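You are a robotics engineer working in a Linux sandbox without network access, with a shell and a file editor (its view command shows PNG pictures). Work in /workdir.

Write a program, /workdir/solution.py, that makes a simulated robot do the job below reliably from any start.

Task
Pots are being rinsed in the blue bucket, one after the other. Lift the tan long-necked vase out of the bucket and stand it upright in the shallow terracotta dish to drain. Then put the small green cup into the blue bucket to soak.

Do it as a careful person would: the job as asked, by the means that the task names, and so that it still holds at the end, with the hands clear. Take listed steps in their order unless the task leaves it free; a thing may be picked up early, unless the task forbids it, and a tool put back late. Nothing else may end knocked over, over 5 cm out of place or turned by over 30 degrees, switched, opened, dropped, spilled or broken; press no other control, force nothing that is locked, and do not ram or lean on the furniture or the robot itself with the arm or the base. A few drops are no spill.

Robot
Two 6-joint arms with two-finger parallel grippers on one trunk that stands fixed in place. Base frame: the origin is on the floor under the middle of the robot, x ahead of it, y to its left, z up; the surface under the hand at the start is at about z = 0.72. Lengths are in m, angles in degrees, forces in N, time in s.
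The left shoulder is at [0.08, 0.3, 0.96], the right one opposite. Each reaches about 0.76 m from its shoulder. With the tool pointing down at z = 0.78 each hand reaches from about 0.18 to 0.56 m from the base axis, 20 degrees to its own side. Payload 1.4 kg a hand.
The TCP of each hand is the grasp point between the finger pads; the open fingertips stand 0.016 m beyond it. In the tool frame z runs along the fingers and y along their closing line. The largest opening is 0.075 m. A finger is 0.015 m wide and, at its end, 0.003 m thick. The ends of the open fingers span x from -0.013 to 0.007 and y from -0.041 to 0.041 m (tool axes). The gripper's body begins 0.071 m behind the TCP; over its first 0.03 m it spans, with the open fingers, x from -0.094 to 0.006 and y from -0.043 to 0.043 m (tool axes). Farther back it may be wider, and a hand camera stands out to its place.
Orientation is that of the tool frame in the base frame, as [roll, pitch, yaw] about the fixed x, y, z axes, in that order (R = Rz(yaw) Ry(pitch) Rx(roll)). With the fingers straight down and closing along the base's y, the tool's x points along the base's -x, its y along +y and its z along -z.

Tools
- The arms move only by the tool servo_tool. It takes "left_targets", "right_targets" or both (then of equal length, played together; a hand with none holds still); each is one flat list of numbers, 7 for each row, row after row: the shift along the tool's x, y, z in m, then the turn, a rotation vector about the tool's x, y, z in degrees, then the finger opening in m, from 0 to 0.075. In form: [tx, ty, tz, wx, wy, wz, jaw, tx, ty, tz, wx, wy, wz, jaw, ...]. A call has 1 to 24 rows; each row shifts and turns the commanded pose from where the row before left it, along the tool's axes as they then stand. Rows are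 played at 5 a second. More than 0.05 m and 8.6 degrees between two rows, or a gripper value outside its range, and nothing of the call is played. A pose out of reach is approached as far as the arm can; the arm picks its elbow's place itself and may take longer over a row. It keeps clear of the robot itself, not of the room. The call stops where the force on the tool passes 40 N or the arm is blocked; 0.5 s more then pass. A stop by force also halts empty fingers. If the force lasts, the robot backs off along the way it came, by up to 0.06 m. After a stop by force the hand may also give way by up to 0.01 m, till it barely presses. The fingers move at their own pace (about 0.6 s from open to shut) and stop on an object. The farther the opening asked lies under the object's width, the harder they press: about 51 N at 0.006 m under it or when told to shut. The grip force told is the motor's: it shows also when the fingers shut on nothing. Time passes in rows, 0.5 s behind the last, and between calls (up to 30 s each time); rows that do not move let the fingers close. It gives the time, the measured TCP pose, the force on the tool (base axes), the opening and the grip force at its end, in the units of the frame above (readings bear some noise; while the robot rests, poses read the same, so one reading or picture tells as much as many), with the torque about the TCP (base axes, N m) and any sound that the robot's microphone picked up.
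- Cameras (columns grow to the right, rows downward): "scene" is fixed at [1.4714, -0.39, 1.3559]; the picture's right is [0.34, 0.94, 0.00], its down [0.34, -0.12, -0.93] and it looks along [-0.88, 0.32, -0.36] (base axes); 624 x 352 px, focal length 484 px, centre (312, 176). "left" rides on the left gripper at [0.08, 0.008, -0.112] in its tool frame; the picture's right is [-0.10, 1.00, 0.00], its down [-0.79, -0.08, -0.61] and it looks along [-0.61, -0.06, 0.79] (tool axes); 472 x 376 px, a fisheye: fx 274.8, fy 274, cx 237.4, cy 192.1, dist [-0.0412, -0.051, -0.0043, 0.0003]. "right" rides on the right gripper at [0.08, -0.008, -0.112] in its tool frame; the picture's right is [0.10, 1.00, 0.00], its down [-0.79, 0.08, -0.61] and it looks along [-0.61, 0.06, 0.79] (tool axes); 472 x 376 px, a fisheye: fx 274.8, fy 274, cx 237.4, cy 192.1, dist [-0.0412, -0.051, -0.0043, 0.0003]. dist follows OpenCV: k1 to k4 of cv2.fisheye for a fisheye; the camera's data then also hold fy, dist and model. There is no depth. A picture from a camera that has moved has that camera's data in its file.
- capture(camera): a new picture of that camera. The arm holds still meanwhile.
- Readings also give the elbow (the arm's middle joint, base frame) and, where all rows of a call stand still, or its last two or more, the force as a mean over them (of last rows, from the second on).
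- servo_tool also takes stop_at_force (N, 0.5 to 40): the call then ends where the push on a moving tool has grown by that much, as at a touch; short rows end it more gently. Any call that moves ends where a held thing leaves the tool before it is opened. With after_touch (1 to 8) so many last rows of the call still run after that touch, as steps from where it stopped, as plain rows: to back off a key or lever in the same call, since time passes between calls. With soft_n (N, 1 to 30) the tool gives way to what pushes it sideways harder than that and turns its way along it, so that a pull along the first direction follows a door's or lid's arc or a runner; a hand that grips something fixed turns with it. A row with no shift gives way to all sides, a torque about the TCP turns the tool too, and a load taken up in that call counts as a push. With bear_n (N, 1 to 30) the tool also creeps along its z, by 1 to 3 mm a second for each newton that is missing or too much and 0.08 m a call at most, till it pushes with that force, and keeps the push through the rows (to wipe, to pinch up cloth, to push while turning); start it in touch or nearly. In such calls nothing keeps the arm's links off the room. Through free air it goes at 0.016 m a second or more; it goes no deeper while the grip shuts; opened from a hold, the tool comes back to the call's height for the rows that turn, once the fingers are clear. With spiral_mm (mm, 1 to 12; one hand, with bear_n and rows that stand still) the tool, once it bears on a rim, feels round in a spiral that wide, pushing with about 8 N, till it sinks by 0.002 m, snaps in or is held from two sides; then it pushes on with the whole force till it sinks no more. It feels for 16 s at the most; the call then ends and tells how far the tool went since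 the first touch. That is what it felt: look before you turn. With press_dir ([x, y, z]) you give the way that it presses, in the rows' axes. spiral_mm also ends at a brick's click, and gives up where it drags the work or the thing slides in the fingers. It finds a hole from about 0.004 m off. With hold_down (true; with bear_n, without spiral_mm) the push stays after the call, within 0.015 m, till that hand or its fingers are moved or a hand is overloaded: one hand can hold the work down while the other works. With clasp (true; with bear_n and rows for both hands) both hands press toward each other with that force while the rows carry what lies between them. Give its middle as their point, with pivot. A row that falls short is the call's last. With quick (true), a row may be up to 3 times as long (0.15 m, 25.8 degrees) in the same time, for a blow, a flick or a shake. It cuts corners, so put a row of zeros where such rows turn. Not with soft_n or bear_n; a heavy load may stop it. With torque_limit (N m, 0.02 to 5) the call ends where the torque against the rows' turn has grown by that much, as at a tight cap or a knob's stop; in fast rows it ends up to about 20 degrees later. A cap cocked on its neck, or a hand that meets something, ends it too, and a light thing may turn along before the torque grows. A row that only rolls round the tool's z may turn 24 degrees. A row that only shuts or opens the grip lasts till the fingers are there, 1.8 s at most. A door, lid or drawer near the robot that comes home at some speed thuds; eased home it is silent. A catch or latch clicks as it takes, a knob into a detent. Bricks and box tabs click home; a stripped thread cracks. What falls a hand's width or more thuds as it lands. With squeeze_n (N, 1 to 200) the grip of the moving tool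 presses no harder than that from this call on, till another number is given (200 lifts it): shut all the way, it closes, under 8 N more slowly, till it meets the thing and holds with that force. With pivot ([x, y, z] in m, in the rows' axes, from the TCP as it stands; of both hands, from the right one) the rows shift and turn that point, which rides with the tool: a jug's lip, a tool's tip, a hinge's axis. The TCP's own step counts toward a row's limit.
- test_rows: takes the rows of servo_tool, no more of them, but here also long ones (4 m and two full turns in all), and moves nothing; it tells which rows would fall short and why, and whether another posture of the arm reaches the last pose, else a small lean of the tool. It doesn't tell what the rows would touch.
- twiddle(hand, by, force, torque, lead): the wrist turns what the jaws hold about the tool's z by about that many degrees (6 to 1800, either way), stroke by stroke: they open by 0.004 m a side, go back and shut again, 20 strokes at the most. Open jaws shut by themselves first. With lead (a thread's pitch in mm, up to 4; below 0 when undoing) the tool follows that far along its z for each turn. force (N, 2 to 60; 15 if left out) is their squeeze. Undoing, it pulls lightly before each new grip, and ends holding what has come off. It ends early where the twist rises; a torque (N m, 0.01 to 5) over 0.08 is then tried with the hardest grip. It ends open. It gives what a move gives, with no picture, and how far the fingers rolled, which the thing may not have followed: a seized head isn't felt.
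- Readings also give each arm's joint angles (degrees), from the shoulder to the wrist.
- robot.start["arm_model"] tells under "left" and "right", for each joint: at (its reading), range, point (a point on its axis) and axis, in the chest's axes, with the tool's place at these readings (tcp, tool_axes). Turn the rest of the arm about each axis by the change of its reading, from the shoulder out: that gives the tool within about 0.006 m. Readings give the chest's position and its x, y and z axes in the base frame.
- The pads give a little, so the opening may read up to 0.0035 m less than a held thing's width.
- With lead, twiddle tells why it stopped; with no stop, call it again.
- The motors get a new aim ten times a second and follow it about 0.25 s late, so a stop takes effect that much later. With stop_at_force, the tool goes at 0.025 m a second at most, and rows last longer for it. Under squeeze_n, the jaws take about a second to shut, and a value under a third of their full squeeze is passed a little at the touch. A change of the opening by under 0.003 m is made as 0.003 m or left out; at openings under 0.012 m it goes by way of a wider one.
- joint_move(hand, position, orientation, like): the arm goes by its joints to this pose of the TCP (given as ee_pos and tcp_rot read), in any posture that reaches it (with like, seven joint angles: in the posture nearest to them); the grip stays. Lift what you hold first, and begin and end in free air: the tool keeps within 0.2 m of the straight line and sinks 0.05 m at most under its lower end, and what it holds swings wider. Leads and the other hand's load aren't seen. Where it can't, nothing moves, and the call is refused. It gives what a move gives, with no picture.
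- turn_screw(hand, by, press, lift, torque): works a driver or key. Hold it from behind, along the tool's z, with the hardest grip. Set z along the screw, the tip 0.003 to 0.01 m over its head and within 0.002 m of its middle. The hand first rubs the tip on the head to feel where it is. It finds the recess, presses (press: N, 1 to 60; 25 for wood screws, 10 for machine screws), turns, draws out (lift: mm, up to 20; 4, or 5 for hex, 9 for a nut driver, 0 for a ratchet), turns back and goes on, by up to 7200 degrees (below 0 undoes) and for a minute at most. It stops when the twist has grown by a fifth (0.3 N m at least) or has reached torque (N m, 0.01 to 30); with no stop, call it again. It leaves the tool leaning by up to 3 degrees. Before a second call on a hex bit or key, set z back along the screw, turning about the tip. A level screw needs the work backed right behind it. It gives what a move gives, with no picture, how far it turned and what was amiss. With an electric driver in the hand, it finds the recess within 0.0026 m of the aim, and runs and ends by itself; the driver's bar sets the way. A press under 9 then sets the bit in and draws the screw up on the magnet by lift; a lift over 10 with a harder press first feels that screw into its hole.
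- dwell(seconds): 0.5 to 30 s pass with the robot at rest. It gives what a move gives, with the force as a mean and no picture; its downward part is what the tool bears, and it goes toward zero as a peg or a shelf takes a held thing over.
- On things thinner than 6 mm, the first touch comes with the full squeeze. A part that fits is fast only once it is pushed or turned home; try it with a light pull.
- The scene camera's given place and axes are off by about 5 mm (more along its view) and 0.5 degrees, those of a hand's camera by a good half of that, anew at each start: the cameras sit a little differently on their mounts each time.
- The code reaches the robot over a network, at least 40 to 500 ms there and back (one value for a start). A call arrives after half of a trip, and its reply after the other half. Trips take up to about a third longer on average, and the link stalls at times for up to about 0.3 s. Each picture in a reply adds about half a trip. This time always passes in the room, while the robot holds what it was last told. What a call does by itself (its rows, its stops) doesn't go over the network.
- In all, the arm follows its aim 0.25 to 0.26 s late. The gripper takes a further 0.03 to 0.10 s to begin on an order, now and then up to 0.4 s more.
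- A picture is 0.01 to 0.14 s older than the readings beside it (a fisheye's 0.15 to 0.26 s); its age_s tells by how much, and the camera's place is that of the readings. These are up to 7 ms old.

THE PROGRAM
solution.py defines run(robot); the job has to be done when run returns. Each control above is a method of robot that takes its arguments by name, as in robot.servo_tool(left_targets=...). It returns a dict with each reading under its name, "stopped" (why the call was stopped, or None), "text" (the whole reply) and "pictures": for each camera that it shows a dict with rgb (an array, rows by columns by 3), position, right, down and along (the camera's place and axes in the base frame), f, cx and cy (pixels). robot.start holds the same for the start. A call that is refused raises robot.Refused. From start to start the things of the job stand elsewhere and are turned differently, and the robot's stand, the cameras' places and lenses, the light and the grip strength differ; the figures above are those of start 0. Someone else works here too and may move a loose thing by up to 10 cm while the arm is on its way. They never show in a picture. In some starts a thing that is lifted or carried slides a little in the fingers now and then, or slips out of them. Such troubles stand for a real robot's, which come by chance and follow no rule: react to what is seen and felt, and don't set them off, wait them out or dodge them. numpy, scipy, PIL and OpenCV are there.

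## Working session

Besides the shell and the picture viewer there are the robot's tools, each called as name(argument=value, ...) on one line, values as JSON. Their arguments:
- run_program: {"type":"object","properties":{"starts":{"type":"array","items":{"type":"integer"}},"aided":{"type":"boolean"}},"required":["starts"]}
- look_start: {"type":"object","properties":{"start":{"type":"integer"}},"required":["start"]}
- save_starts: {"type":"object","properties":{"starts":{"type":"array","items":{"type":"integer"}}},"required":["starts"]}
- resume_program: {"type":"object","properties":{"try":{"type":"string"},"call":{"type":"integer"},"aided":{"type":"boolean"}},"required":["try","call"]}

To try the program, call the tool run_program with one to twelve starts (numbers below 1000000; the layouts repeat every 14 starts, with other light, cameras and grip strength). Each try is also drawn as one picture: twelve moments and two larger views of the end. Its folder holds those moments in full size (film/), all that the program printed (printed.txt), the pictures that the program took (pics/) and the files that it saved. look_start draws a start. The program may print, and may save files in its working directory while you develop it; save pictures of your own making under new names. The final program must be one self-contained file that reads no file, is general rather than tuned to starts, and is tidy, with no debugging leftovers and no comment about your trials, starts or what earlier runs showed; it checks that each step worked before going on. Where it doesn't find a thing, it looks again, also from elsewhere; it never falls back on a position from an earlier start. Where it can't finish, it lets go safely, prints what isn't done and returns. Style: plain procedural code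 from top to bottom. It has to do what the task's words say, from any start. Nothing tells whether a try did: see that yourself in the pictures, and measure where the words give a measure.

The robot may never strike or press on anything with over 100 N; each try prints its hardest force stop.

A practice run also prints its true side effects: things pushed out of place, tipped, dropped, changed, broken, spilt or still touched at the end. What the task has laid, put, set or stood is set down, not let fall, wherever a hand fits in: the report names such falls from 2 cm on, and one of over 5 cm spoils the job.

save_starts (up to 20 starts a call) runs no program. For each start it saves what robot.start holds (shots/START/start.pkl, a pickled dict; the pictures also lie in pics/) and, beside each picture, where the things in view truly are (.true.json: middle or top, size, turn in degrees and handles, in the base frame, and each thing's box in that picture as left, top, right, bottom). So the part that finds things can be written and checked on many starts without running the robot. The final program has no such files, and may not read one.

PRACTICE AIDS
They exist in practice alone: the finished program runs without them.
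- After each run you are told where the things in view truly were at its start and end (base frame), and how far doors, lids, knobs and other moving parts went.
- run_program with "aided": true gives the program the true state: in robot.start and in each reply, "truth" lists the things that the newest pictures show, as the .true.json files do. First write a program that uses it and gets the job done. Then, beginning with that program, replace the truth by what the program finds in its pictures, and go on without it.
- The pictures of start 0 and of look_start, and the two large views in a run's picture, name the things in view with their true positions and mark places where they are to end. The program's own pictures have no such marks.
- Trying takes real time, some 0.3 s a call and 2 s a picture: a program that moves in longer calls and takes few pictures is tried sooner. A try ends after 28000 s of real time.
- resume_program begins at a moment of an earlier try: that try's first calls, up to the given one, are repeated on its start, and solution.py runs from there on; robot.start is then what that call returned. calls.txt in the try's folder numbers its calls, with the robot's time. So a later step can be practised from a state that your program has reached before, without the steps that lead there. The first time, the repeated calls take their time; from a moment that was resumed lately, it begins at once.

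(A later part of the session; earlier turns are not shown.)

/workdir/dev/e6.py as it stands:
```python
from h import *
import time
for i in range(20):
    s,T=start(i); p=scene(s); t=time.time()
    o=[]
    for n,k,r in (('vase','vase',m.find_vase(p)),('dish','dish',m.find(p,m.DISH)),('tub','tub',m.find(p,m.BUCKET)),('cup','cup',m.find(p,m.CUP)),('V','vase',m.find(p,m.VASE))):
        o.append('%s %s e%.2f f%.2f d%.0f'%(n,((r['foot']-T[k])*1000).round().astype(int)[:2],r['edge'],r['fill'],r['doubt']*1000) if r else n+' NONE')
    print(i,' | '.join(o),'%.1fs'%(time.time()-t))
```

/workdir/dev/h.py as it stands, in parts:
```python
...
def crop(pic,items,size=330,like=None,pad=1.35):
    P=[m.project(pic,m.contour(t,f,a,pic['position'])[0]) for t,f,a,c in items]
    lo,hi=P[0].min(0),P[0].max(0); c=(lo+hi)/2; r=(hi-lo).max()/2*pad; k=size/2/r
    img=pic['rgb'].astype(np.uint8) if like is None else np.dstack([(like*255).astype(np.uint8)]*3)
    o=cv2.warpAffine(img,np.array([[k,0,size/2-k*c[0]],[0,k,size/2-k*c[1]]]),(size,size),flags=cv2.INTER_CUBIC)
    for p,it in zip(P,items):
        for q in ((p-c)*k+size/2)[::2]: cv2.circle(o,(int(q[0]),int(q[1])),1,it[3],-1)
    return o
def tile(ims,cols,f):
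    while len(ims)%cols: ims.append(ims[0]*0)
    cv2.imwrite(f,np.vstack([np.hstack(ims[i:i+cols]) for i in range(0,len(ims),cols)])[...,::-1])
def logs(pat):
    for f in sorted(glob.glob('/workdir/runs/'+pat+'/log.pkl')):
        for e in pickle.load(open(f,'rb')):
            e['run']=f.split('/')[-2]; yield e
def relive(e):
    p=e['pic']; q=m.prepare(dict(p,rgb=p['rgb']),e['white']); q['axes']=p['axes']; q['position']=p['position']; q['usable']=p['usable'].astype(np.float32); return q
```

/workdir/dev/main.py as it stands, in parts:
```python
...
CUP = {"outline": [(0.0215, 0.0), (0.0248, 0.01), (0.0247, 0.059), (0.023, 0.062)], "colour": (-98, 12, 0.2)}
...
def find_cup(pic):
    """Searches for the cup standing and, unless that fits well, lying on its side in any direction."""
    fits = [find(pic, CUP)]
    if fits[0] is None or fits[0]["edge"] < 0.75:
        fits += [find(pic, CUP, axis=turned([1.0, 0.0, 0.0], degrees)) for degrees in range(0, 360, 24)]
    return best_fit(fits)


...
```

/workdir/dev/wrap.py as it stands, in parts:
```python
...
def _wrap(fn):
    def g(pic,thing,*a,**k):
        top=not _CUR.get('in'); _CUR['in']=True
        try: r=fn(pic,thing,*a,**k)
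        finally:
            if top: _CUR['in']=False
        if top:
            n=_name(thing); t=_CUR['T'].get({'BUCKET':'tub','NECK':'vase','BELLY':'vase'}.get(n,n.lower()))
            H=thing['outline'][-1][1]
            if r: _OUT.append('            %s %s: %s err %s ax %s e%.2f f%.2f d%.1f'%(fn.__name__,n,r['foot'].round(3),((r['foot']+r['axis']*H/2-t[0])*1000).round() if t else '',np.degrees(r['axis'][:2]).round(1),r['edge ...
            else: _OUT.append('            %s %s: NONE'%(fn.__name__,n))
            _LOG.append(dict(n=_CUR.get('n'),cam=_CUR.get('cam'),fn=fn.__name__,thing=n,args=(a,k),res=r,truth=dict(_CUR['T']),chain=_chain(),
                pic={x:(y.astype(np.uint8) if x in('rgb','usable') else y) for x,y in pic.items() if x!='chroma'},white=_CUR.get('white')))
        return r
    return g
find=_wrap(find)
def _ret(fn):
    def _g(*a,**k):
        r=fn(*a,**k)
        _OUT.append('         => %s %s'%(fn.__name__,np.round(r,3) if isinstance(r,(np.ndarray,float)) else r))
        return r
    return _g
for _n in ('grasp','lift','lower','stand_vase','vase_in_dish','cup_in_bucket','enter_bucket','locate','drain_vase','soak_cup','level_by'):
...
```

```bash
cd /workdir/dev && cat > e10.py <<'E'
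from h import *
import sys,time
ims=[];seen=set()
for e in logs(sys.argv[1]):
    if e['thing']=='CUP' and (e['run'],e['n']) not in seen and len(ims)<12:
        seen.add((e['run'],e['n']))
        pic=relive(e); t0=time.time(); r=m.find_cup(pic)
        print(e['n'],e['cam'],e['truth']['cup'],r and ((r['foot']+0.031*r['axis']).round(3),r['axis'].round(2),round(r['edge'],2),round(float(r['fill']),2),round(r['doubt']*1e3,1)),round(time.time()-t0,1))
        if r: ims.append(crop(pic,[(m.CUP,r['foot'],r['axis'],(255,0,0))],size=250,pad=2.2))
tile(ims,6,'/tmp/a.png')
E
python3 e10.py 010_start11; python3 e6.py | tail -22
```

```text
66 scene ((0.568, -0.155, 0.751), 0, 0.72) (array([ 0.558, -0.156,  0.751]), array([ 0., -0.,  1.]), np.float64(0.87), 1.0, np.float64(3.4)) 0.4
70 right ((0.568, -0.155, 0.751), 0, 0.72) (array([ 0.563, -0.159,  0.746]), array([-0.  , -0.01,  1.  ]), np.float64(0.88), 1.0, np.float64(4.1)) 0.4
72 right ((0.568, -0.155, 0.751), 0, 0.72) (array([ 0.565, -0.159,  0.749]), array([ 0., -0.,  1.]), np.float64(0.85), 0.99, np.float64(1.4)) 0.3
75 right ((0.568, -0.155, 0.751), 0, 0.72) (array([ 0.568, -0.156,  0.748]), array([0.03, 0.01, 1.  ]), np.float64(0.87), 0.99, np.float64(1.0)) 0.3
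95 scene ((0.588, -0.22, 0.744), 88, 0.717) (array([ 0.579, -0.22 ,  0.745]), array([ 0.39, -0.92,  0.  ]), np.float64(0.98), 0.95, np.float64(3.4)) 5.4
98 right ((0.588, -0.22, 0.744), 88, 0.717) (array([ 0.587, -0.224,  0.742]), array([ 0.46, -0.89,  0.04]), np.float64(1.0), 0.95, np.float64(3.3)) 5.5
101 right ((0.588, -0.22, 0.744), 88, 0.717) (array([ 0.586, -0.225,  0.742]), array([ 0.43, -0.9 ,  0.04]), np.float64(0.99), 0.98, np.float64(2.4)) 5.9
104 scene ((0.588, -0.22, 0.744), 88, 0.717) (array([ 0.579, -0.22 ,  0.745]), array([ 0.39, -0.92,  0.  ]), np.float64(0.99), 0.96, np.float64(3.4)) 5.4
107 right ((0.588, -0.22, 0.744), 88, 0.717) (array([ 0.586, -0.223,  0.742]), array([ 0.45, -0.89,  0.03]), np.float64(1.0), 0.94, np.float64(3.3)) 5.4
110 right ((0.588, -0.22, 0.744), 88, 0.717) (array([ 0.586, -0.223,  0.742]), array([ 0.43, -0.9 ,  0.02]), np.float64(1.0), 0.98, np.float64(2.4)) 5.8
113 scene ((0.588, -0.22, 0.744), 88, 0.717) (array([ 0.579, -0.22 ,  0.745]), array([ 0.4 , -0.91,  0.  ]), np.float64(0.96), 0.95, np.float64(3.4)) 5.8
116 right ((0.588, -0.22, 0.744), 88, 0.717) (array([ 0.584, -0.221,  0.743]), array([ 0.44, -0.9 ,  0.03]), np.float64(1.0), 0.96, np.float64(3.3)) 5.0
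0 vase [ 20 -11] e0.87 f0.97 d6 | dish [ 19 -14] e0.96 f1.00 d5 | tub [ 24 -12] e0.87 f0.84 d4 | cup [19 -6] e0.81 f0.97 d4 | V NONE 4.3s
1 vase [-2 -2] e0.90 f0.98 d5 | dish [6 0] e0.61 f1.00 d4 | tub [10 -3] e0.80 f0.85 d4 | cup [ 9 -1] e0.91 f0.98 d3 | V [-13   1] e0.45 f0.48 d5 4.2s
2 vase [ 1 -8] e0.93 f0.99 d6 | dish [ 11 -14] e0.71 f1.00 d5 | tub [ 10 -12] e0.85 f0.84 d4 | cup [  7 -10] e0.91 f0.99 d3 | V [-6 -4] e0.43 f0.44 d6 3.3s
3 vase [-15   3] e0.92 f0.95 d9 | dish [-6  1] e0.70 f0.81 d5 | tub [-2 -1] e0.86 f0.84 d4 | cup [-6  0] e0.90 f0.95 d4 | V NONE 3.9s
4 vase [-6 -7] e0.89 f0.82 d7 | dish [ 0 -7] e0.99 f0.99 d5 | tub [ 3 -9] e0.76 f0.63 d4 | cup [-2 -8] e0.87 f0.96 d4 | V NONE 3.9s
5 vase [-33  16] e0.91 f0.97 d6 | dish [-16  11] e0.65 f1.00 d4 | tub [-19   8] e0.75 f0.82 d4 | cup [-17   7] e0.87 f0.99 d4 | V [-43  23] e0.47 f0.48 d5 4.5s
6 vase [-15  -3] e0.86 f0.97 d6 | dish [-17  -1] e0.49 f0.65 d6 | tub [-3 -3] e0.88 f0.87 d4 | cup [-3  0] e0.87 f0.97 d4 | V NONE 3.9s
7 vase [4 6] e0.69 f0.95 d7 | dish [17 -1] e0.90 f1.00 d4 | tub [16  1] e0.76 f0.86 d4 | cup [12  3] e0.87 f0.99 d3 | V NONE 3.7s
8 vase [-13   8] e0.98 f0.97 d6 | dish [ 0 10] e0.81 f0.99 d4 | tub [1 4] e0.68 f0.84 d4 | cup [1 5] e0.91 f0.94 d3 | V [-23  13] e0.46 f0.45 d6 4.2s
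9 vase [-11  13] e0.93 f0.97 d6 | dish [-9 15] e0.66 f1.00 d4 | tub [-3 12] e0.80 f0.87 d4 | cup [-3 15] e0.90 f0.92 d3 | V NONE 4.3s
10 vase [ 3 -1] e0.97 f0.99 d5 | dish [ 4 -2] e0.86 f1.00 d4 | tub [ 7 -2] e0.86 f0.84 d3 | cup [3 1] e0.91 f0.97 d3 | V [-7  4] e0.49 f0.48 d5 3.9s
11 vase [-15  -4] e0.89 f0.99 d6 | dish NONE | tub [-7 -1] e0.79 f0.86 d4 | cup [-9 -1] e0.85 f1.00 d3 | V [-29  -3] e0.43 f0.47 d6 4.3s
12 vase [ 19 -10] e1.00 f0.97 d9 | dish [ 13 -12] e0.79 f1.00 d4 | tub [16 -8] e0.86 f0.89 d4 | cup [12 -3] e0.77 f0.98 d4 | V NONE 3.3s
13 vase [-19  -7] e0.93 f0.98 d8 | dish [ 0 -5] e0.85 f1.00 d4 | tub [-2 -4] e0.81 f0.88 d4 | cup [-4 -5] e0.96 f0.99 d4 | V NONE 3.7s
14 vase [-9  8] e0.95 f0.98 d6 | dish [ 4 10] e0.78 f1.00 d4 | tub [4 6] e0.73 f0.86 d4 | cup [2 7] e0.93 f0.98 d3 | V [-23  12] e0.41 f0.44 d6 4.1s
15 vase [-9  1] e0.95 f0.98 d6 | dish [-3  3] e0.93 f1.00 d5 | tub [-1 -2] e0.84 f0.84 d4 | cup [-2 -1] e0.94 f0.98 d4 | V NONE 4.2s
16 vase [-17  -6] e0.90 f0.98 d6 | dish [-10   0] e0.78 f1.00 d4 | tub [-6  0] e0.79 f0.87 d4 | cup [-8  0] e0.90 f1.00 d4 | V NONE 4.5s
17 vase [  4 -20] e0.97 f0.98 d9 | dish [  0 -10] e0.91 f1.00 d6 | tub [  1 -17] e0.92 f0.89 d4 | cup [ -2 -10] e0.82 f0.99 d4 | V NONE 3.8s
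18 vase [9 4] e0.83 f0.99 d6 | dish [14  6] e0.75 f1.00 d4 | tub [16  6] e0.79 f0.84 d3 | cup [13  9] e0.90 f0.99 d3 | V [-3  7] e0.39 f0.47 d5 4.2s
19 vase [ 6 -2] e0.99 f0.99 d5 | dish [ 6 -1] e0.97 f1.00 d4 | tub [9 0] e0.64 f0.77 d3 | cup [4 0] e0.90 f1.00 d3 | V [1 4] e0.47 f0.50 d5 4.3s
```

View /tmp/a.png

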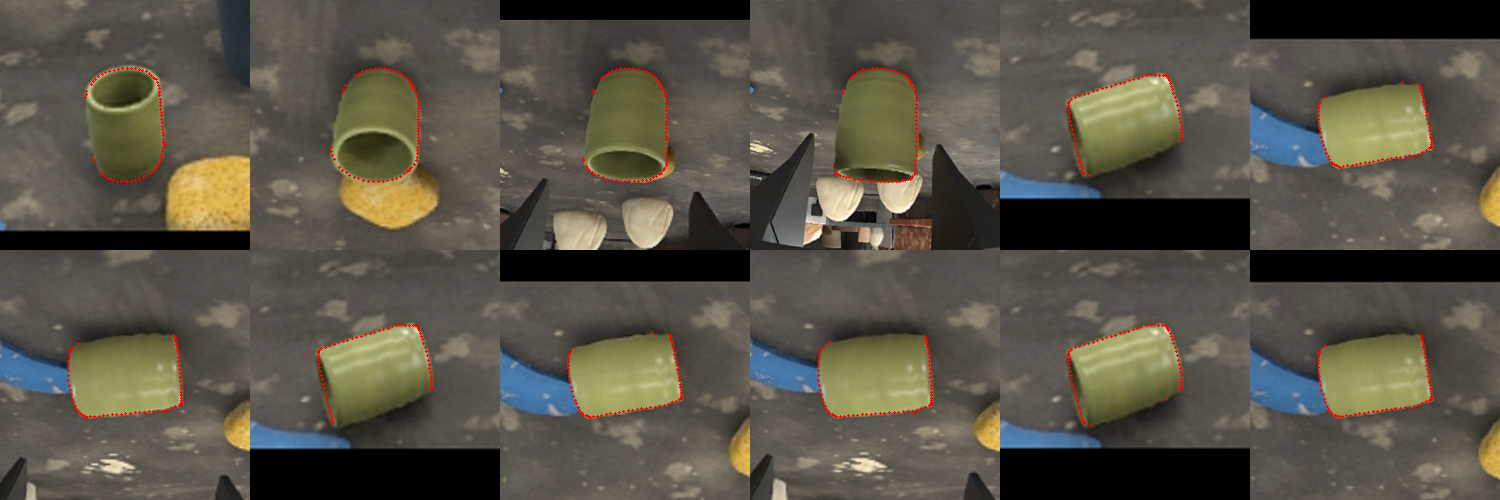

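```bash
cd /workdir && python3 - <<'E'
s=open('dev/wrap.py').read()
s=s.replace("find=_wrap(find)\n","""find=_wrap(find)
_fc=find_cup
def _find_cup(pic,thing): return _fc(pic)
_find_cup.__name__='find_cup'
_fcw=_wrap(_find_cup)
def find_cup(pic): return _fcw(pic,CUP)
""")
s=s.replace("np.degrees(r['axis'][:2]).round(1),r['edge']","np.degrees(r['axis'][:2]).round(1) if r['axis'][2]>0.7 else 'LYING'+str(r['axis'].round(2)),r['edge']")
open('dev/wrap.py','w').write(s)
E
cat dev/main.py dev/wrap.py > solution.py; awk 'length>120' dev/main.py; python3 -c "import solution"
```

```text
    """Seeks the edge along each normal; gives its offset (pixels) and sharpness, what is in view, and a pixel's size."""
```

run_program(starts=[20,21,22,23,24,25,26,27,28,29,30,31], aided=true)

```text
start 20: the program ran to its end; ended at 207 s after 130 calls; force stops 0; side effects: none; picture: runs/011_start20/film.png
truly, at the start (base frame, m): long-necked vase middle [0.5, 0.01, 0.829], turned -90.0 degrees; terracotta dish middle [0.475, 0.401, 0.74], turned -107.0 degrees; green cup middle [0.604, -0.227, 0.751], turned 82.0 degrees; small slop tub middle [0.5, 0.012, 0.795], turned -90.0 degrees; wooden rib middle [0.483, -0.407, 0.723], turned -90.0 degrees; wooden modeling stick middle [0.645, -0.398, 0.724], turned -85.0 degrees; rubber kidney rib middle [0.679, -0.24, 0.723], turned -110.0 degrees; water pail middle [0.728, 0.358, 0.907], turned -90.0 degrees; throwing sponge middle [0.68, -0.04, 0.732]; banding wheel head middle [0.78, -0.428, 0.796], turned to -0.0 degrees (shut 0.0, open 360.0); wheel speed knob middle [0.722, 0.565, 0.836], turned to 0.0 degrees (shut 0.0, open 200.0); banding wheel middle [0.78, -0.428, 0.749], turned -90.0 degrees
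truly, at the end (base frame, m): long-necked vase middle [0.466, 0.396, 0.831], turned -39.0 degrees; terracotta dish middle [0.475, 0.401, 0.74], turned -107.0 degrees; green cup middle [0.524, 0.027, 0.755], turned 131.0 degrees; small slop tub middle [0.506, 0.012, 0.795], turned -91.0 degrees; wooden rib middle [0.483, -0.407, 0.723], turned -90.0 degrees; water pail middle [0.728, 0.358, 0.907], turned -90.0 degrees
truly, parts that move: banding wheel head turns from 0 (shut) to 360 (open) degrees: -0 at the start, -0 to -0 on the way, -0 at the end; wheel speed knob turns from 0 (shut) to 200 (open) degrees: 0 at the start, 0 to 0 on the way, 0 at the end; wheel direction switch turns from 14 (shut) to -14 (open) degrees: 14 at the start, 14 to 14 on the way, 14 at the end; wheel power switch turns from 14 (shut) to -14 (open) degrees: 14 at the start, 14 to 14 on the way, 14 at the end; mister trigger turns from 0 (shut) to 20 (open) degrees: -0 at the start, -0 to -0 on the way, -0 at the end
Done.

start 21: the program ran to its end; ended at 176 s after 140 calls; force stops 0; side effects: none; picture: runs/011_start21/film.png
truly, at the start (base frame, m): long-necked vase middle [0.384, 0.018, 0.829], turned -90.0 degrees; terracotta dish middle [0.414, 0.227, 0.74], turned -80.0 degrees; green cup middle [0.563, -0.106, 0.751], turned 11.0 degrees; small slop tub middle [0.384, 0.02, 0.795], turned -90.0 degrees; wooden rib middle [0.367, -0.399, 0.723], turned -90.0 degrees; wooden modeling stick middle [0.529, -0.39, 0.724], turned -85.0 degrees; rubber kidney rib middle [0.563, -0.232, 0.723], turned -110.0 degrees; water pail middle [0.678, 0.408, 0.907], turned -90.0 degrees; banding wheel head middle [0.664, -0.42, 0.796], turned to -0.0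 degrees (shut 0.0, open 360.0); banding wheel middle [0.664, -0.42, 0.749], turned -90.0 degrees; throwing sponge middle [0.63, 0.01, 0.732]; small porcelain lump middle [0.75, 0.151, 0.75]; wheel speed knob middle [0.672, 0.615, 0.836], turned to 0.0 degrees (shut 0.0, open 200.0); mister trigger middle [0.765, -0.517, 0.865], turned to -0.0 degrees (shut 0.0, open 20.0)
truly, at the end (base frame, m): long-necked vase middle [0.417, 0.226, 0.831], turned -62.0 degrees; terracotta dish middle [0.414, 0.227, 0.74], turned -80.0 degrees; small slop tub middle [0.389, 0.025, 0.795], turned -89.0 degrees; wooden rib middle [0.367, -0.399, 0.723], turned -90.0 degrees; wooden modeling stick middle [0.529, -0.39, 0.724], turned -85.0 degrees; water pail middle [0.678, 0.408, 0.907], turned -90.0 degrees; rubber kidney rib middle [0.563, -0.232, 0.723], turned -110.0 degrees; banding wheel head middle [0.664, -0.42, 0.796], turned to -0.0 degrees (shut 0.0, open 360.0)
truly, parts that move: banding wheel head turns from 0 (shut) to 360 (open) degrees: -0 at the start, -0 to -0 on the way, -0 at the end; wheel speed knob turns from 0 (shut) to 200 (open) degrees: 0 at the start, 0 to 0 on the way, 0 at the end; mister trigger turns from 0 (shut) to 20 (open) degrees: -0 at the start, -0 to -0 on the way, -0 at the end; clay scale tare button slides from 0 (shut) to 2 (open) mm: -0 at the start, -0 to -0 on the way, -0 at the end
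Done.

start 22: the program ran to its end; ended at 368 s after 301 calls; force stops 0; side effects: spilled 8 ml or g; something was spilt; picture: runs/011_start22/film.png
truly, at the start (base frame, m): long-necked vase middle [0.441, -0.032, 0.829], turned -90.0 degrees; terracotta dish middle [0.465, 0.188, 0.74], turned -29.0 degrees; green cup middle [0.68, -0.141, 0.751], turned 72.0 degrees; small slop tub middle [0.441, -0.03, 0.795], turned -90.0 degrees; wooden rib middle [0.424, -0.449, 0.723], turned -90.0 degrees; rubber kidney rib middle [0.62, -0.282, 0.723], turned -110.0 degrees; wooden modeling stick middle [0.586, -0.44, 0.724], turned -85.0 degrees; water pail middle [0.728, 0.358, 0.907], turned -90.0 degrees; banding wheel head middle [0.721, -0.47, 0.796], turned to -0.0 degrees (shut 0.0, open 360.0); banding wheel middle [0.721, -0.47, 0.749], turned -90.0 degrees; throwing sponge middle [0.68, -0.04, 0.732]; wheel speed knob middle [0.722, 0.565, 0.836], turned to 0.0 degrees (shut 0.0, open 200.0)
truly, at the end (base frame, m): long-necked vase middle [0.405, -0.037, 0.828], turned -107.0 degrees; terracotta dish middle [0.465, 0.188, 0.74], turned -29.0 degrees; green cup middle [0.68, -0.141, 0.751], turned 72.0 degrees; small slop tub middle [0.407, -0.038, 0.795], turned -80.0 degrees; wooden rib middle [0.424, -0.449, 0.723], turned -90.0 degrees; rubber kidney rib middle [0.62, -0.282, 0.723], turned -110.0 degrees; wooden modeling stick middle [0.586, -0.44, 0.724], turned -85.0 degrees; banding wheel head middle [0.721, -0.47, 0.796], turned to -0.0 degrees (shut 0.0, open 360.0); banding wheel middle [0.721, -0.47, 0.749], turned -90.0 degrees; throwing sponge middle [0.68, -0.04, 0.732]; water pail middle [0.728, 0.358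, 0.907], turned -90.0 degrees
truly, parts that move: banding wheel head turns from 0 (shut) to 360 (open) degrees: -0 at the start, -0 to -0 on the way, -0 at the end; wheel speed knob turns from 0 (shut) to 200 (open) degrees: 0 at the start, 0 to 0 on the way, 0 at the end
Not done: the vase is not standing in the dish, and the cup is not in the bucket.

start 23: the program ran to its end; ended at 290 s after 223 calls; force stops 0; side effects: spilled 7 ml or g; something was spilt; picture: runs/011_start23/film.png
truly, at the start (base frame, m): long-necked vase middle [0.442, -0.032, 0.829], turned -90.0 degrees; terracotta dish middle [0.571, 0.198, 0.74], turned -57.0 degrees; green cup middle [0.612, -0.182, 0.751], turned 45.0 degrees; small slop tub middle [0.442, -0.03, 0.795], turned -90.0 degrees; wooden rib middle [0.425, -0.449, 0.723], turned -90.0 degrees; rubber kidney rib middle [0.621, -0.282, 0.723], turned -110.0 degrees; wooden modeling stick middle [0.587, -0.44, 0.724], turned -85.0 degrees; water pail middle [0.728, 0.358, 0.907], turned -90.0 degrees; banding wheel head middle [0.722, -0.47, 0.796], turned to -0.0 degrees (shut 0.0, open 360.0); banding wheel middle [0.722, -0.47, 0.749], turned -90.0 degrees; throwing sponge middle [0.68, -0.04, 0.732]; wheel speed knob middle [0.722, 0.565, 0.836], turned to 0.0 degrees (shut 0.0, open 200.0)
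truly, at the end (base frame, m): long-necked vase middle [0.554, 0.19, 0.831], turned -60.0 degrees; terracotta dish middle [0.571, 0.198, 0.74], turned -57.0 degrees; green cup middle [0.447, -0.018, 0.748], turned 122.0 degrees; small slop tub middle [0.436, -0.026, 0.795], turned -88.0 degrees; wooden rib middle [0.425, -0.449, 0.723], turned -90.0 degrees; wooden modeling stick middle [0.587, -0.44, 0.724], turned -85.0 degrees; water pail middle [0.728, 0.358, 0.907], turned -90.0 degrees
truly, parts that move: banding wheel head turns from 0 (shut) to 360 (open) degrees: -0 at the start, -0 to -0 on the way, -0 at the end; wheel speed knob turns from 0 (shut) to 200 (open) degrees: 0 at the start, 0 to 0 on the way, 0 at the end; mister trigger turns from 0 (shut) to 20 (open) degrees: -0 at the start, -0 to -0 on the way, -0 at the end
Done.

start 24: the program ran to its end; ended at 173 s after 126 calls; force stops 0; side effects: none; picture: runs/011_start24/film.png
truly, at the start (base frame, m): long-necked vase middle [0.416, -0.032, 0.829], turned -90.0 degrees; terracotta dish middle [0.499, 0.264, 0.74], turned -53.0 degrees; green cup middle [0.564, -0.145, 0.751], turned 74.0 degrees; small slop tub middle [0.416, -0.03, 0.795], turned -90.0 degrees; wooden rib middle [0.399, -0.449, 0.723], turned -90.0 degrees; rubber kidney rib middle [0.595, -0.282, 0.723], turned -110.0 degrees; wooden modeling stick middle [0.561, -0.44, 0.724], turned -85.0 degrees; water pail middle [0.678, 0.358, 0.907], turned -90.0 degrees; banding wheel head middle [0.696, -0.47, 0.796], turned to -0.0 degrees (shut 0.0, open 360.0); banding wheel middle [0.696, -0.47, 0.749], turned -90.0 degrees; throwing sponge middle [0.63, -0.04, 0.732]; wheel speed knob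 middle [0.672, 0.565, 0.836], turned to 0.0 degrees (shut 0.0, open 200.0); small porcelain lump middle [0.75, 0.101, 0.75]; wheel direction switch middle [0.653, 0.647, 0.828], turned to 14.0 degrees (shut 14.0, open -14.0)
truly, at the end (base frame, m): long-necked vase middle [0.489, 0.267, 0.831], turned -50.0 degrees; terracotta dish middle [0.499, 0.264, 0.74], turned -53.0 degrees; small slop tub middle [0.418, -0.027, 0.795], turned -91.0 degrees; wooden rib middle [0.399, -0.449, 0.723], turned -90.0 degrees; wooden modeling stick middle [0.561, -0.44, 0.724], turned -85.0 degrees; water pail middle [0.678, 0.358, 0.907], turned -90.0 degrees; rubber kidney rib middle [0.595, -0.282, 0.723], turned -110.0 degrees
truly, parts that move: banding wheel head turns from 0 (shut) to 360 (open) degrees: -0 at the start, -0 to -0 on the way, -0 at the end; wheel speed knob turns from 0 (shut) to 200 (open) degrees: 0 at the start, 0 to 0 on the way, 0 at the end; wheel direction switch turns from 14 (shut) to -14 (open) degrees: 14 at the start, 14 to 14 on the way, 14 at the end
Done.

start 25: the program ran to its end; ended at 139 s after 91 calls; force stops 0; side effects: none; picture: runs/011_start25/film.png
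truly, at the start (base frame, m): long-necked vase middle [0.45, -0.035, 0.829], turned -90.0 degrees; terracotta dish middle [0.489, 0.305, 0.74], turned 57.0 degrees; green cup middle [0.568, -0.155, 0.751], turned -172.0 degrees; small slop tub middle [0.45, -0.033, 0.795], turned -90.0 degrees; wooden rib middle [0.433, -0.452, 0.723], turned -90.0 degrees; rubber kidney rib middle [0.629, -0.285, 0.723], turned -110.0 degrees; water pail middle [0.678, 0.308, 0.907], turned -90.0 degrees; wooden modeling stick middle [0.595, -0.443, 0.724], turned -85.0 degrees; throwing sponge middle [0.63, -0.09, 0.732]; wheel speed knob middle [0.672, 0.515, 0.836], turned to 0.0 degrees (shut 0.0, open 200.0); banding wheel head middle [0.73, -0.473, 0.796], turned to -0.0 degrees (shut 0.0, open 360.0); wheel direction switch middle [0.653, 0.597, 0.828], turned to 14.0 degrees (shut 14.0, open -14.0); banding wheel middle [0.73, -0.473, 0.749], turned -90.0 degrees; wheel power switch middle [0.638, 0.656, 0.828], turned to 14.0 degrees (shut 14.0, open -14.0)
truly, at the end (base frame, m): long-necked vase middle [0.454, -0.021, 0.829], turned -86.0 degrees; terracotta dish middle [0.489, 0.305, 0.74], turned 57.0 degrees; green cup middle [0.568, -0.155, 0.751], turned -172.0 degrees; small slop tub middle [0.451, -0.023, 0.795], turned -86.0 degrees; wooden rib middle [0.433, -0.452, 0.723], turned -90.0 degrees; rubber kidney rib middle [0.629, -0.285, 0.723], turned -110.0 degrees; wooden modeling stick middle [0.595, -0.443, 0.724], turned -85.0 degrees; throwing sponge middle [0.63, -0.09, 0.732]; banding wheel head middle [0.73, -0.473, 0.796], turned to -0.0 degrees (shut 0.0, open 360.0); water pail middle [0.678, 0.308, 0.907], turned -90.0 degrees; banding wheel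 middle [0.73, -0.473, 0.749], turned -90.0 degrees; wheel speed knob middle [0.672, 0.515, 0.836], turned to 0.0 degrees (shut 0.0, open 200.0)
truly, parts that move: wheel speed knob turns from 0 (shut) to 200 (open) degrees: 0 at the start, 0 to 0 on the way, 0 at the end; banding wheel head turns from 0 (shut) to 360 (open) degrees: -0 at the start, -0 to -0 on the way, -0 at the end; wheel direction switch turns from 14 (shut) to -14 (open) degrees: 14 at the start, 14 to 14 on the way, 14 at the end; wheel power switch turns from 14 (shut) to -14 (open) degrees: 14 at the start, 14 to 14 on the way, 14 at the end
Not done: the vase is not standing in the dish, and the cup is not in the bucket.

start 26: the program ran to its end; ended at 148 s after 130 calls; force stops 0; side effects: none; picture: runs/011_start26/film.png
truly, at the start (base frame, m): long-necked vase middle [0.5, 0.02, 0.829], turned -90.0 degrees; terracotta dish middle [0.519, 0.24, 0.74], turned -163.0 degrees; green cup middle [0.609, -0.227, 0.751], turned 95.0 degrees; small slop tub middle [0.5, 0.022, 0.795], turned -90.0 degrees; wooden rib middle [0.483, -0.397, 0.723], turned -90.0 degrees; wooden modeling stick middle [0.645, -0.388, 0.724], turned -85.0 degrees; rubber kidney rib middle [0.679, -0.23, 0.723], turned -110.0 degrees; water pail middle [0.728, 0.358, 0.907], turned -90.0 degrees; banding wheel head middle [0.78, -0.418, 0.796], turned to -0.0 degrees (shut 0.0, open 360.0); throwing sponge middle [0.68, -0.04, 0.732]; wheel speed knob middle [0.722, 0.565, 0.836], turned to 0.0 degrees (shut 0.0, open 200.0); banding wheel middle [0.78, -0.418, 0.749], turned -90.0 degrees
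truly, at the end (base frame, m): long-necked vase middle [0.53, 0.24, 0.831], turned -65.0 degrees; terracotta dish middle [0.519, 0.24, 0.74], turned -163.0 degrees; green cup middle [0.519, 0.037, 0.755], turned 130.0 degrees; small slop tub middle [0.504, 0.026, 0.795], turned -95.0 degrees; wooden rib middle [0.483, -0.397, 0.723], turned -90.0 degrees; water pail middle [0.728, 0.358, 0.907], turned -90.0 degrees
truly, parts that move: banding wheel head turns from 0 (shut) to 360 (open) degrees: -0 at the start, -0 to -0 on the way, -0 at the end; wheel speed knob turns from 0 (shut) to 200 (open) degrees: 0 at the start, 0 to 0 on the way, 0 at the end; mister trigger turns from 0 (shut) to 20 (open) degrees: -0 at the start, -0 to -0 on the way, -0 at the end
Done.

start 27: the program ran to its end; ended at 172 s after 138 calls; force stops 0; side effects: none; picture: runs/011_start27/film.png
truly, at the start (base frame, m): long-necked vase middle [0.5, -0.01, 0.829], turned -90.0 degrees; terracotta dish middle [0.595, 0.199, 0.74], turned -97.0 degrees; green cup middle [0.618, -0.117, 0.751], turned -3.0 degrees; small slop tub middle [0.5, -0.008, 0.795], turned -90.0 degrees; wooden rib middle [0.483, -0.427, 0.723], turned -90.0 degrees; wooden modeling stick middle [0.645, -0.418, 0.724], turned -85.0 degrees; rubber kidney rib middle [0.679, -0.26, 0.723], turned -110.0 degrees; water pail middle [0.728, 0.358, 0.907], turned -90.0 degrees; throwing sponge middle [0.68, -0.04, 0.732]; banding wheel head middle [0.78, -0.448, 0.796], turned to -0.0 degrees (shut 0.0, open 360.0); wheel speed knob middle [0.722, 0.565, 0.836], turned to 0.0 degrees (shut 0.0, open 200.0); banding wheel middle [0.78, -0.448, 0.749], turned -90.0 degrees
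truly, at the end (base frame, m): long-necked vase middle [0.586, 0.196, 0.831], turned -66.0 degrees; terracotta dish middle [0.595, 0.199, 0.74], turned -97.0 degrees; small slop tub middle [0.499, -0.003, 0.795], turned -91.0 degrees; wooden rib middle [0.483, -0.427, 0.723], turned -90.0 degrees; water pail middle [0.728, 0.358, 0.907], turned -90.0 degrees
truly, parts that move: banding wheel head turns from 0 (shut) to 360 (open) degrees: -0 at the start, -0 to -0 on the way, -0 at the end; wheel speed knob turns from 0 (shut) to 200 (open) degrees: 0 at the start, 0 to 0 on the way, 0 at the end
Done.

start 28: the program ran to its end; ended at 220 s after 140 calls; force stops 0; side effects: spilled 8 ml or g; slop tub was pushed out of place; something was spilt; picture: runs/011_start28/film.png
truly, at the start (base frame, m): long-necked vase middle [0.439, -0.032, 0.829], turned -90.0 degrees; terracotta dish middle [0.471, 0.285, 0.74], turned -75.0 degrees; green cup middle [0.608, -0.14, 0.751], turned -13.0 degrees; small slop tub middle [0.439, -0.03, 0.795], turned -90.0 degrees; wooden rib middle [0.422, -0.449, 0.723], turned -90.0 degrees; rubber kidney rib middle [0.618, -0.282, 0.723], turned -110.0 degrees; wooden modeling stick middle [0.584, -0.44, 0.724], turned -85.0 degrees; water pail middle [0.728, 0.358, 0.907], turned -90.0 degrees; banding wheel head middle [0.719, -0.47, 0.796], turned to -0.0 degrees (shut 0.0, open 360.0); banding wheel middle [0.719, -0.47, 0.749], turned -90.0 degrees; throwing sponge middle [0.68, -0.04, 0.732]; wheel speed knob middle [0.722, 0.565, 0.836], turned to 0.0 degrees (shut 0.0, open 200.0)
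truly, at the end (base frame, m): long-necked vase middle [0.364, -0.043, 0.832], turned -62.0 degrees; terracotta dish middle [0.471, 0.285, 0.74], turned -75.0 degrees; green cup middle [0.608, -0.14, 0.751], turned -13.0 degrees; small slop tub middle [0.388, -0.034, 0.795], turned -92.0 degrees; wooden rib middle [0.422, -0.449, 0.723], turned -90.0 degrees; rubber kidney rib middle [0.618, -0.282, 0.723], turned -110.0 degrees; wooden modeling stick middle [0.584, -0.44, 0.724], turned -85.0 degrees; banding wheel head middle [0.719, -0.47, 0.796], turned to -0.0 degrees (shut 0.0, open 360.0); banding wheel middle [0.719, -0.47, 0.749], turned -90.0 degrees; throwing sponge middle [0.68, -0.04, 0.732]; water pail middle [0.728, 0.358, 0.907], turned -90.0 degrees
truly, parts that move: banding wheel head turns from 0 (shut) to 360 (open) degrees: -0 at the start, -0 to -0 on the way, -0 at the end; wheel speed knob turns from 0 (shut) to 200 (open) degrees: 0 at the start, 0 to 0 on the way, 0 at the end; wheel direction switch turns from 14 (shut) to -14 (open) degrees: 14 at the start, 14 to 14 on the way, 14 at the end
Not done: the vase is not standing in the dish, and the cup is not in the bucket.

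start 29: the program ran to its end; ended at 194 s after 134 calls; force stops 0; side effects: none; picture: runs/011_start29/film.png
truly, at the start (base frame, m): long-necked vase middle [0.45, -0.001, 0.829], turned -90.0 degrees; terracotta dish middle [0.416, 0.343, 0.74], turned -22.0 degrees; green cup middle [0.641, -0.112, 0.751], turned -72.0 degrees; small slop tub middle [0.45, 0.001, 0.795], turned -90.0 degrees; wooden rib middle [0.433, -0.418, 0.723], turned -90.0 degrees; wooden modeling stick middle [0.595, -0.409, 0.724], turned -85.0 degrees; rubber kidney rib middle [0.629, -0.251, 0.723], turned -110.0 degrees; water pail middle [0.678, 0.358, 0.907], turned -90.0 degrees; banding wheel head middle [0.73, -0.439, 0.796], turned to -0.0 degrees (shut 0.0, open 360.0); throwing sponge middle [0.63, -0.04, 0.732]; wheel speed knob middle [0.672, 0.565, 0.836], turned to 0.0 degrees (shut 0.0, open 200.0); banding wheel middle [0.73, -0.439, 0.749], turned -90.0 degrees; small porcelain lump middle [0.75, 0.101, 0.75]; wheel direction switch middle [0.653, 0.647, 0.828], turned to 14.0 degrees (shut 14.0, open -14.0)
truly, at the end (base frame, m): long-necked vase middle [0.414, 0.339, 0.831], turned -49.0 degrees; terracotta dish middle [0.416, 0.343, 0.74], turned -22.0 degrees; small slop tub middle [0.452, 0.003, 0.795], turned -88.0 degrees; wooden rib middle [0.433, -0.418, 0.723], turned -90.0 degrees; water pail middle [0.678, 0.358, 0.907], turned -90.0 degrees; wooden modeling stick middle [0.595, -0.409, 0.724], turned -85.0 degrees
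truly, parts that move: banding wheel head turns from 0 (shut) to 360 (open) degrees: -0 at the start, -0 to -0 on the way, -0 at the end; wheel speed knob turns from 0 (shut) to 200 (open) degrees: 0 at the start, 0 to 0 on the way, 0 at the end; wheel direction switch turns from 14 (shut) to -14 (open) degrees: 14 at the start, 14 to 14 on the way, 14 at the end; wheel power switch turns from 14 (shut) to -14 (open) degrees: 14 at the start, 14 to 14 on the way, 14 at the end
Done.

start 30: the program ran to its end; ended at 242 s after 208 calls; force stops 0; side effects: spilled 6 ml or g; something was spilt; picture: runs/011_start30/film.png
truly, at the start (base frame, m): long-necked vase middle [0.45, 0.017, 0.829], turned -90.0 degrees; terracotta dish middle [0.404, 0.234, 0.74], turned -30.0 degrees; green cup middle [0.583, -0.138, 0.751], turned -8.0 degrees; small slop tub middle [0.45, 0.019, 0.795], turned -90.0 degrees; wooden rib middle [0.433, -0.4, 0.723], turned -90.0 degrees; wooden modeling stick middle [0.595, -0.391, 0.724], turned -85.0 degrees; water pail middle [0.678, 0.358, 0.907], turned -90.0 degrees; rubber kidney rib middle [0.629, -0.233, 0.723], turned -110.0 degrees; banding wheel head middle [0.73, -0.421, 0.796], turned to -0.0 degrees (shut 0.0, open 360.0); throwing sponge middle [0.63, -0.04, 0.732]; wheel speed knob middle [0.672, 0.565, 0.836], turned to 0.0 degrees (shut 0.0, open 200.0); banding wheel middle [0.73, -0.421, 0.749], turned -90.0 degrees; small porcelain lump middle [0.75, 0.101, 0.75]; wheel direction switch middle [0.653, 0.647, 0.828], turned to 14.0 degrees (shut 14.0, open -14.0)
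truly, at the end (base frame, m): long-necked vase middle [0.41, 0.243, 0.831], turned -59.0 degrees; terracotta dish middle [0.404, 0.234, 0.74], turned -30.0 degrees; small slop tub middle [0.456, 0.028, 0.795], turned -84.0 degrees; wooden rib middle [0.433, -0.4, 0.723], turned -90.0 degrees; water pail middle [0.678, 0.358, 0.907], turned -90.0 degrees; wooden modeling stick middle [0.595, -0.391, 0.724], turned -85.0 degrees
truly, parts that move: banding wheel head turns from 0 (shut) to 360 (open) degrees: -0 at the start, -0 to -0 on the way, -0 at the end; wheel speed knob turns from 0 (shut) to 200 (open) degrees: 0 at the start, 0 to 0 on the way, 0 at the end; wheel direction switch turns from 14 (shut) to -14 (open) degrees: 14 at the start, 14 to 14 on the way, 14 at the end
Done.

start 31: the program ran to its end; ended at 179 s after 132 calls; force stops 0; side effects: none; picture: runs/011_start31/film.png
truly, at the start (base frame, m): long-necked vase middle [0.55, 0.07, 0.829], turned -90.0 degrees; terracotta dish middle [0.606, 0.384, 0.74], turned 15.0 degrees; green cup middle [0.651, -0.124, 0.751], turned 56.0 degrees; small slop tub middle [0.55, 0.072, 0.795], turned -90.0 degrees; wooden rib middle [0.533, -0.347, 0.723], turned -90.0 degrees; wooden modeling stick middle [0.695, -0.338, 0.724], turned -85.0 degrees; rubber kidney rib middle [0.729, -0.18, 0.723], turned -110.0 degrees; water pail middle [0.778, 0.408, 0.907], turned -90.0 degrees; banding wheel head middle [0.83, -0.368, 0.796], turned to -0.0 degrees (shut 0.0, open 360.0)
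truly, at the end (base frame, m): long-necked vase middle [0.608, 0.392, 0.831], turned -58.0 degrees; terracotta dish middle [0.606, 0.384, 0.74], turned 15.0 degrees; small slop tub middle [0.553, 0.073, 0.795], turned -92.0 degrees; wooden rib middle [0.533, -0.347, 0.723], turned -90.0 degrees
truly, parts that move: banding wheel head turns from 0 (shut) to 360 (open) degrees: -0 at the start, -0 to -0 on the way, -0 at the end; wheel speed knob turns from 0 (shut) to 200 (open) degrees: 0 at the start, 0 to 0 on the way, 0 at the end; wheel direction switch turns from 14 (shut) to -14 (open) degrees: 14 at the start, 14 to 14 on the way, 14 at the end; wheel power switch turns from 14 (shut) to -14 (open) degrees: 14 at the start, 14 to 14 on the way, 14 at the end; mister trigger turns from 0 (shut) to 20 (open) degrees: -0 at the start, -0 to -0 on the way, -0 at the end
Done.
```

```bash
cd /workdir && python3 dev/ev.py 'runs/011*'
```

```text
011_start20 off 10 115:cup moved 3 1 -16 t0
011_start21 off 3 71:cup moved 79 -24 0 t0; 111:cup slide -6 t3 z0.903; 120:cup slide -5 t3 z0.770; 126:cup moved 7 9 -9 t0
011_start22 off 233 102:vase moved -8 8 -15 t11; 103:vase moved -14 -3 -4 t12; 103:tub moved -16 -1 0 t0; 187:vase moved 4 3 -12 t0; 299:vase moved 0 1 -14 t0
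011_start23 off 19 16:tub moved 7 -8 0 t0; 17:tub moved -13 17 0 t0; 80:cup moved 0 3 -10 t0; 80:STOP; 111:cup moved -63 30 -91 t88; 111:STOP; 121:STOP; 125:STOP; 142:cup moved -4 -8 1 t88; 187:cup slide 26 t91 z0.859; 189:cup slide -27 t94 z0.880; 193:cup slide 14 t97 z0.908; 194:cup slide 7 t108 z0.868; 195:cup slide -34 t119 z0.925; 210:cup slide 15 t88 z0.717
011_start24 off 10 
011_start25 off 328 32:vase moved 3 6 -10 t1; 64:tub moved 11 2 0 t0; 89:vase moved -1 -2 -9 t2
011_start26 off 11 114:cup moved -1 -1 -8 t0
011_start27 off 9 72:cup moved -59 -52 0 t0; 124:cup moved -2 0 -6 t0
011_start28 off 345 39:vase slide -5 t1 z0.921; 68:vase slide 6 t3 z0.935; 88:vase moved -11 12 -3 t4; 88:tub moved -8 6 1 t5; 89:vase moved -52 -19 -18 t21; 89:tub moved -43 -10 -1 t0; 91:vase moved -9 -3 -3 t27
011_start29 off 4 
011_start30 off 11 39:vase moved 4 0 -10 t3; 79:vase moved 8 2 -16 t3; 95:tub moved 12 -4 0 t0; 97:tub moved -7 5 0 t0
011_start31 off 8 101:cup slide -7 t1 z0.911; 104:cup slide 10 t11 z0.883; 116:cup moved 5 2 -8 t0
```

```bash
cd /workdir && dev/tr 011_start25 130 | head -70
```

```text
start vase(0.450 -0.035 z0.722 t2) dish(0.489 0.305 z0.720 t0) cup(0.568 -0.155 z0.720 t0) tub(0.450 -0.033 z0.720 t0)
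 find DISH: [0.494 0.296 0.72 ] err [ 5. -9. -0.] ax [0. 0.] e0.72 f0.53 d4.8
 => locate [0.494 0.296 0.72 ]
 find BUCKET: [ 0.46 -0.042 0.72 ] err [10. -9. -0.] ax [-0. -0.] e0.84 f0.86 d3.4
 find NECK: [ 0.458 -0.043 0.724] err [ 8. -8. -1.] ax [-0. -0.] e0.99 f0.98 d6.0
 => locate [ 0.458 -0.043 0.724]
 3 5.3 view/travel/settle l 0.366 0.297 0.999 lag -1 -1 1 o0.0751 Fz2
 find DISH: [0.503 0.306 0.718] err [13. 1. -2.] ax [-0.4 -1.3] e0.84 f0.45 d3.8
 => level_by [0.5 0.3 0.717]
 find DISH: [0.494 0.296 0.72 ] err [ 5. -9. -0.] ax [-0. 0.] e0.70 f0.50 d4.9
 6 11.0 grasp_vase/grasp/travel l 0.386 0.020 0.999 lag 2 -4 2 o0.0751 Fz-3
 7 12.3 grasp_vase/grasp/travel/settle l 0.392 0.013 0.987 lag -1 -1 -6 o0.0751 Fz2
 8 13.7 grasp_vase/grasp/travel/settle l 0.389 0.015 0.978 lag 0 -1 -5 o0.0751 Fz3
 find NECK: [ 0.453 -0.041 0.73 ] err [ 2. -6. 5.] ax [-0.7 -0.1] e1.00 f0.97 d4.9
 10 17.0 grasp_vase/grasp/settle l 0.415 -0.010 0.921 lag -1 0 -6 o0.0751 Fz2
 find NECK: [ 0.451 -0.04 0.729] err [ 0. -5. 4.] ax [-0.5 0.1] e0.99 f0.99 d3.7
 12 19.9 grasp_vase/grasp/settle l 0.446 -0.037 0.893 lag 3 -2 1 o0.0751 Fz1
 13 21.3 grasp_vase/grasp/settle l 0.451 -0.041 0.899 lag 2 -1 1 o0.0751 Fz1
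 find NECK: [ 0.454 -0.04 0.729] err [ 2. -4. 3.] ax [-1. 0.5] e0.97 f0.99 d2.0
 15 24.4 grasp_vase/grasp/set_jaw l 0.452 -0.041 0.900 lag 1 -1 -1 o0.0348 Fz1
 => grasp True
 16 25.7 lift/climb l 0.451 -0.041 0.901 lag 1 -1 7 o0.0348 Fz-2 vase(0.449 -0.034 z0.721 t3)
 17 27.1 lift/climb l 0.450 -0.040 0.903 lag 3 -2 13 o0.0348 Fz-3 vase(0.447 -0.033 z0.722 t4)
 18 28.6 lift/climb l 0.450 -0.039 0.906 lag 5 -4 18 o0.0348 Fz-5 vase(0.447 -0.032 z0.725 t4)
 19 30.0 lift/climb l 0.450 -0.040 0.909 lag 6 -5 23 o0.0348 Fz-4 vase(0.447 -0.032 z0.727 t4)
 20 31.4 lift/climb l 0.450 -0.039 0.912 lag 8 -7 28 o0.0348 Fz-6 vase(0.446 -0.032 z0.730 t4)
 21 32.7 lift/climb l 0.450 -0.040 0.914 lag 9 -9 34 o0.0348 Fz-6 vase(0.446 -0.032 z0.732 t4)
 22 34.5 lift/climb l 0.450 -0.039 0.932 lag 11 -10 42 o0.0348 Fz-7 vase(0.445 -0.031 z0.749 t4)
 grip NECK len 0.2105 ax [ 1.5 -1.4] e0.58 f0.99 d6.2
 => lift False
 24 37.0 put_back/lower l 0.451 -0.039 0.931 lag 11 -10 38 o0.0348 Fz-4 vase(0.446 -0.032 z0.749 t3) tub(0.450 -0.032 z0.720 t0)
 25 38.3 put_back/lower l 0.450 -0.038 0.929 lag 12 -10 35 o0.0348 Fz-4 vase(0.446 -0.033 z0.748 t3)
 26 39.6 put_back/lower l 0.451 -0.039 0.929 lag 12 -10 30 o0.0348 Fz-2 vase(0.447 -0.034 z0.749 t3)
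 27 41.0 put_back/lower l 0.451 -0.038 0.925 lag 12 -11 29 o0.0348 Fz-1 vase(0.447 -0.033 z0.745 t3)
 28 42.3 put_back/lower l 0.452 -0.040 0.920 lag 12 -10 28 o0.0348 Fz-1 vase(0.448 -0.034 z0.740 t3)
 29 43.7 put_back/lower l 0.452 -0.040 0.918 lag 11 -9 26 o0.0348 Fz-2 vase(0.449 -0.033 z0.738 t3)
 30 45.0 put_back/lower l 0.453 -0.039 0.915 lag 10 -9 23 o0.0348 Fz-2 vase(0.449 -0.034 z0.736 t2)
 31 46.4 put_back/lower l 0.452 -0.040 0.913 lag 9 -8 21 o0.0348 Fz-1 vase(0.449 -0.034 z0.734 t3)
 => lower None
 32 48.5 put_back/let_go/set_jaw l 0.457 -0.044 0.921 lag 4 -4 12 o0.0748 Fz-2 vase(0.452 -0.028 z0.724 t1) tub(0.449 -0.032 z0.72
 33 51.2 put_back/let_go l 0.432 -0.022 1.015 lag -1 -0 8 o0.0748 Fz-3 vase(0.451 -0.027 z0.723 t3)
 find DISH: [0.494 0.296 0.72 ] err [ 5. -9. -0.] ax [-0. 0.] e0.70 f0.51 d4.9
 => locate [0.494 0.296 0.72 ]
 find BUCKET: [ 0.459 -0.041 0.72 ] err [10. -9. 0.] ax [0. 0.] e0.84 f0.85 d3.4
 find NECK: [ 0.46 -0.033 0.724] err [ 9. -6. -1.] ax [0. 0.] e0.99 f0.98 d6.0
 => locate [ 0.46 -0.033 0.724]
 36 58.0 view/travel/settle l 0.369 0.296 1.006 lag -0 0 1 o0.0748 Fz-3
 find DISH: NONE
 find DISH: [0.495 0.296 0.72 ] err [ 6. -9. -0.] ax [-0. 0.] e0.70 f0.51 d4.9
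 => locate [0.495 0.296 0.72 ]
 find BUCKET: [ 0.46 -0.041 0.72 ] err [11. -9. 0.] ax [0. 0.] e0.85 f0.86 d3.4
 find NECK: [ 0.461 -0.033 0.724] err [10. -6. -1.] ax [0. 0.] e0.99 f0.98 d6.0
 => locate [ 0.461 -0.033 0.724]
 40 62.9 view/travel/settle l 0.367 0.296 1.004 lag -3 1 -3 o0.0748 Fz2
 find DISH: NONE
 find DISH: [0.494 0.296 0.72 ] err [ 5. -9. -0.] ax [-0. 0.] e0.70 f0.50 d4.9
 => locate [0.494 0.296 0.72 ]
 find BUCKET: [ 0.46 -0.041 0.72 ] err [11. -9. 0.] ax [0. 0.] e0.85 f0.86 d3.4
 find NECK: [ 0.46 -0.033 0.724] err [ 9. -6. -1.] ax [0. 0.] e0.99 f0.98 d6.0
 => locate [ 0.46 -0.033 0.724]
 44 68.2 view/travel/settle l 0.362 0.297 0.996 lag -0 1 1 o0.0748 Fz-2
 find DISH: NONE
 find DISH: [0.494 0.295 0.72 ] err [ 5. -10. -0.] ax [-0. -0.] e0.71 f0.50 d4.9
 => locate [0.494 0.295 0.72 ]
 find BUCKET: [ 0.459 -0.041 0.72 ] err [10. -9. 0.] ax [0. 0.] e0.85 f0.86 d3.4
 find NECK: [ 0.461 -0.033 0.724] err [10. -6. -1.] ax [0. 0.] e0.99 f0.98 d6.0
 => locate [ 0.461 -0.033 0.724]
 48 73.0 view/travel/settle l 0.363 0.297 0.997 lag 1 0 4 o0.0748 Fz-1
 find DISH: NONE
 find DISH: [0.494 0.296 0.72 ] err [ 5. -9. -0.] ax [-0. 0.] e0.70 f0.50 d4.9
```

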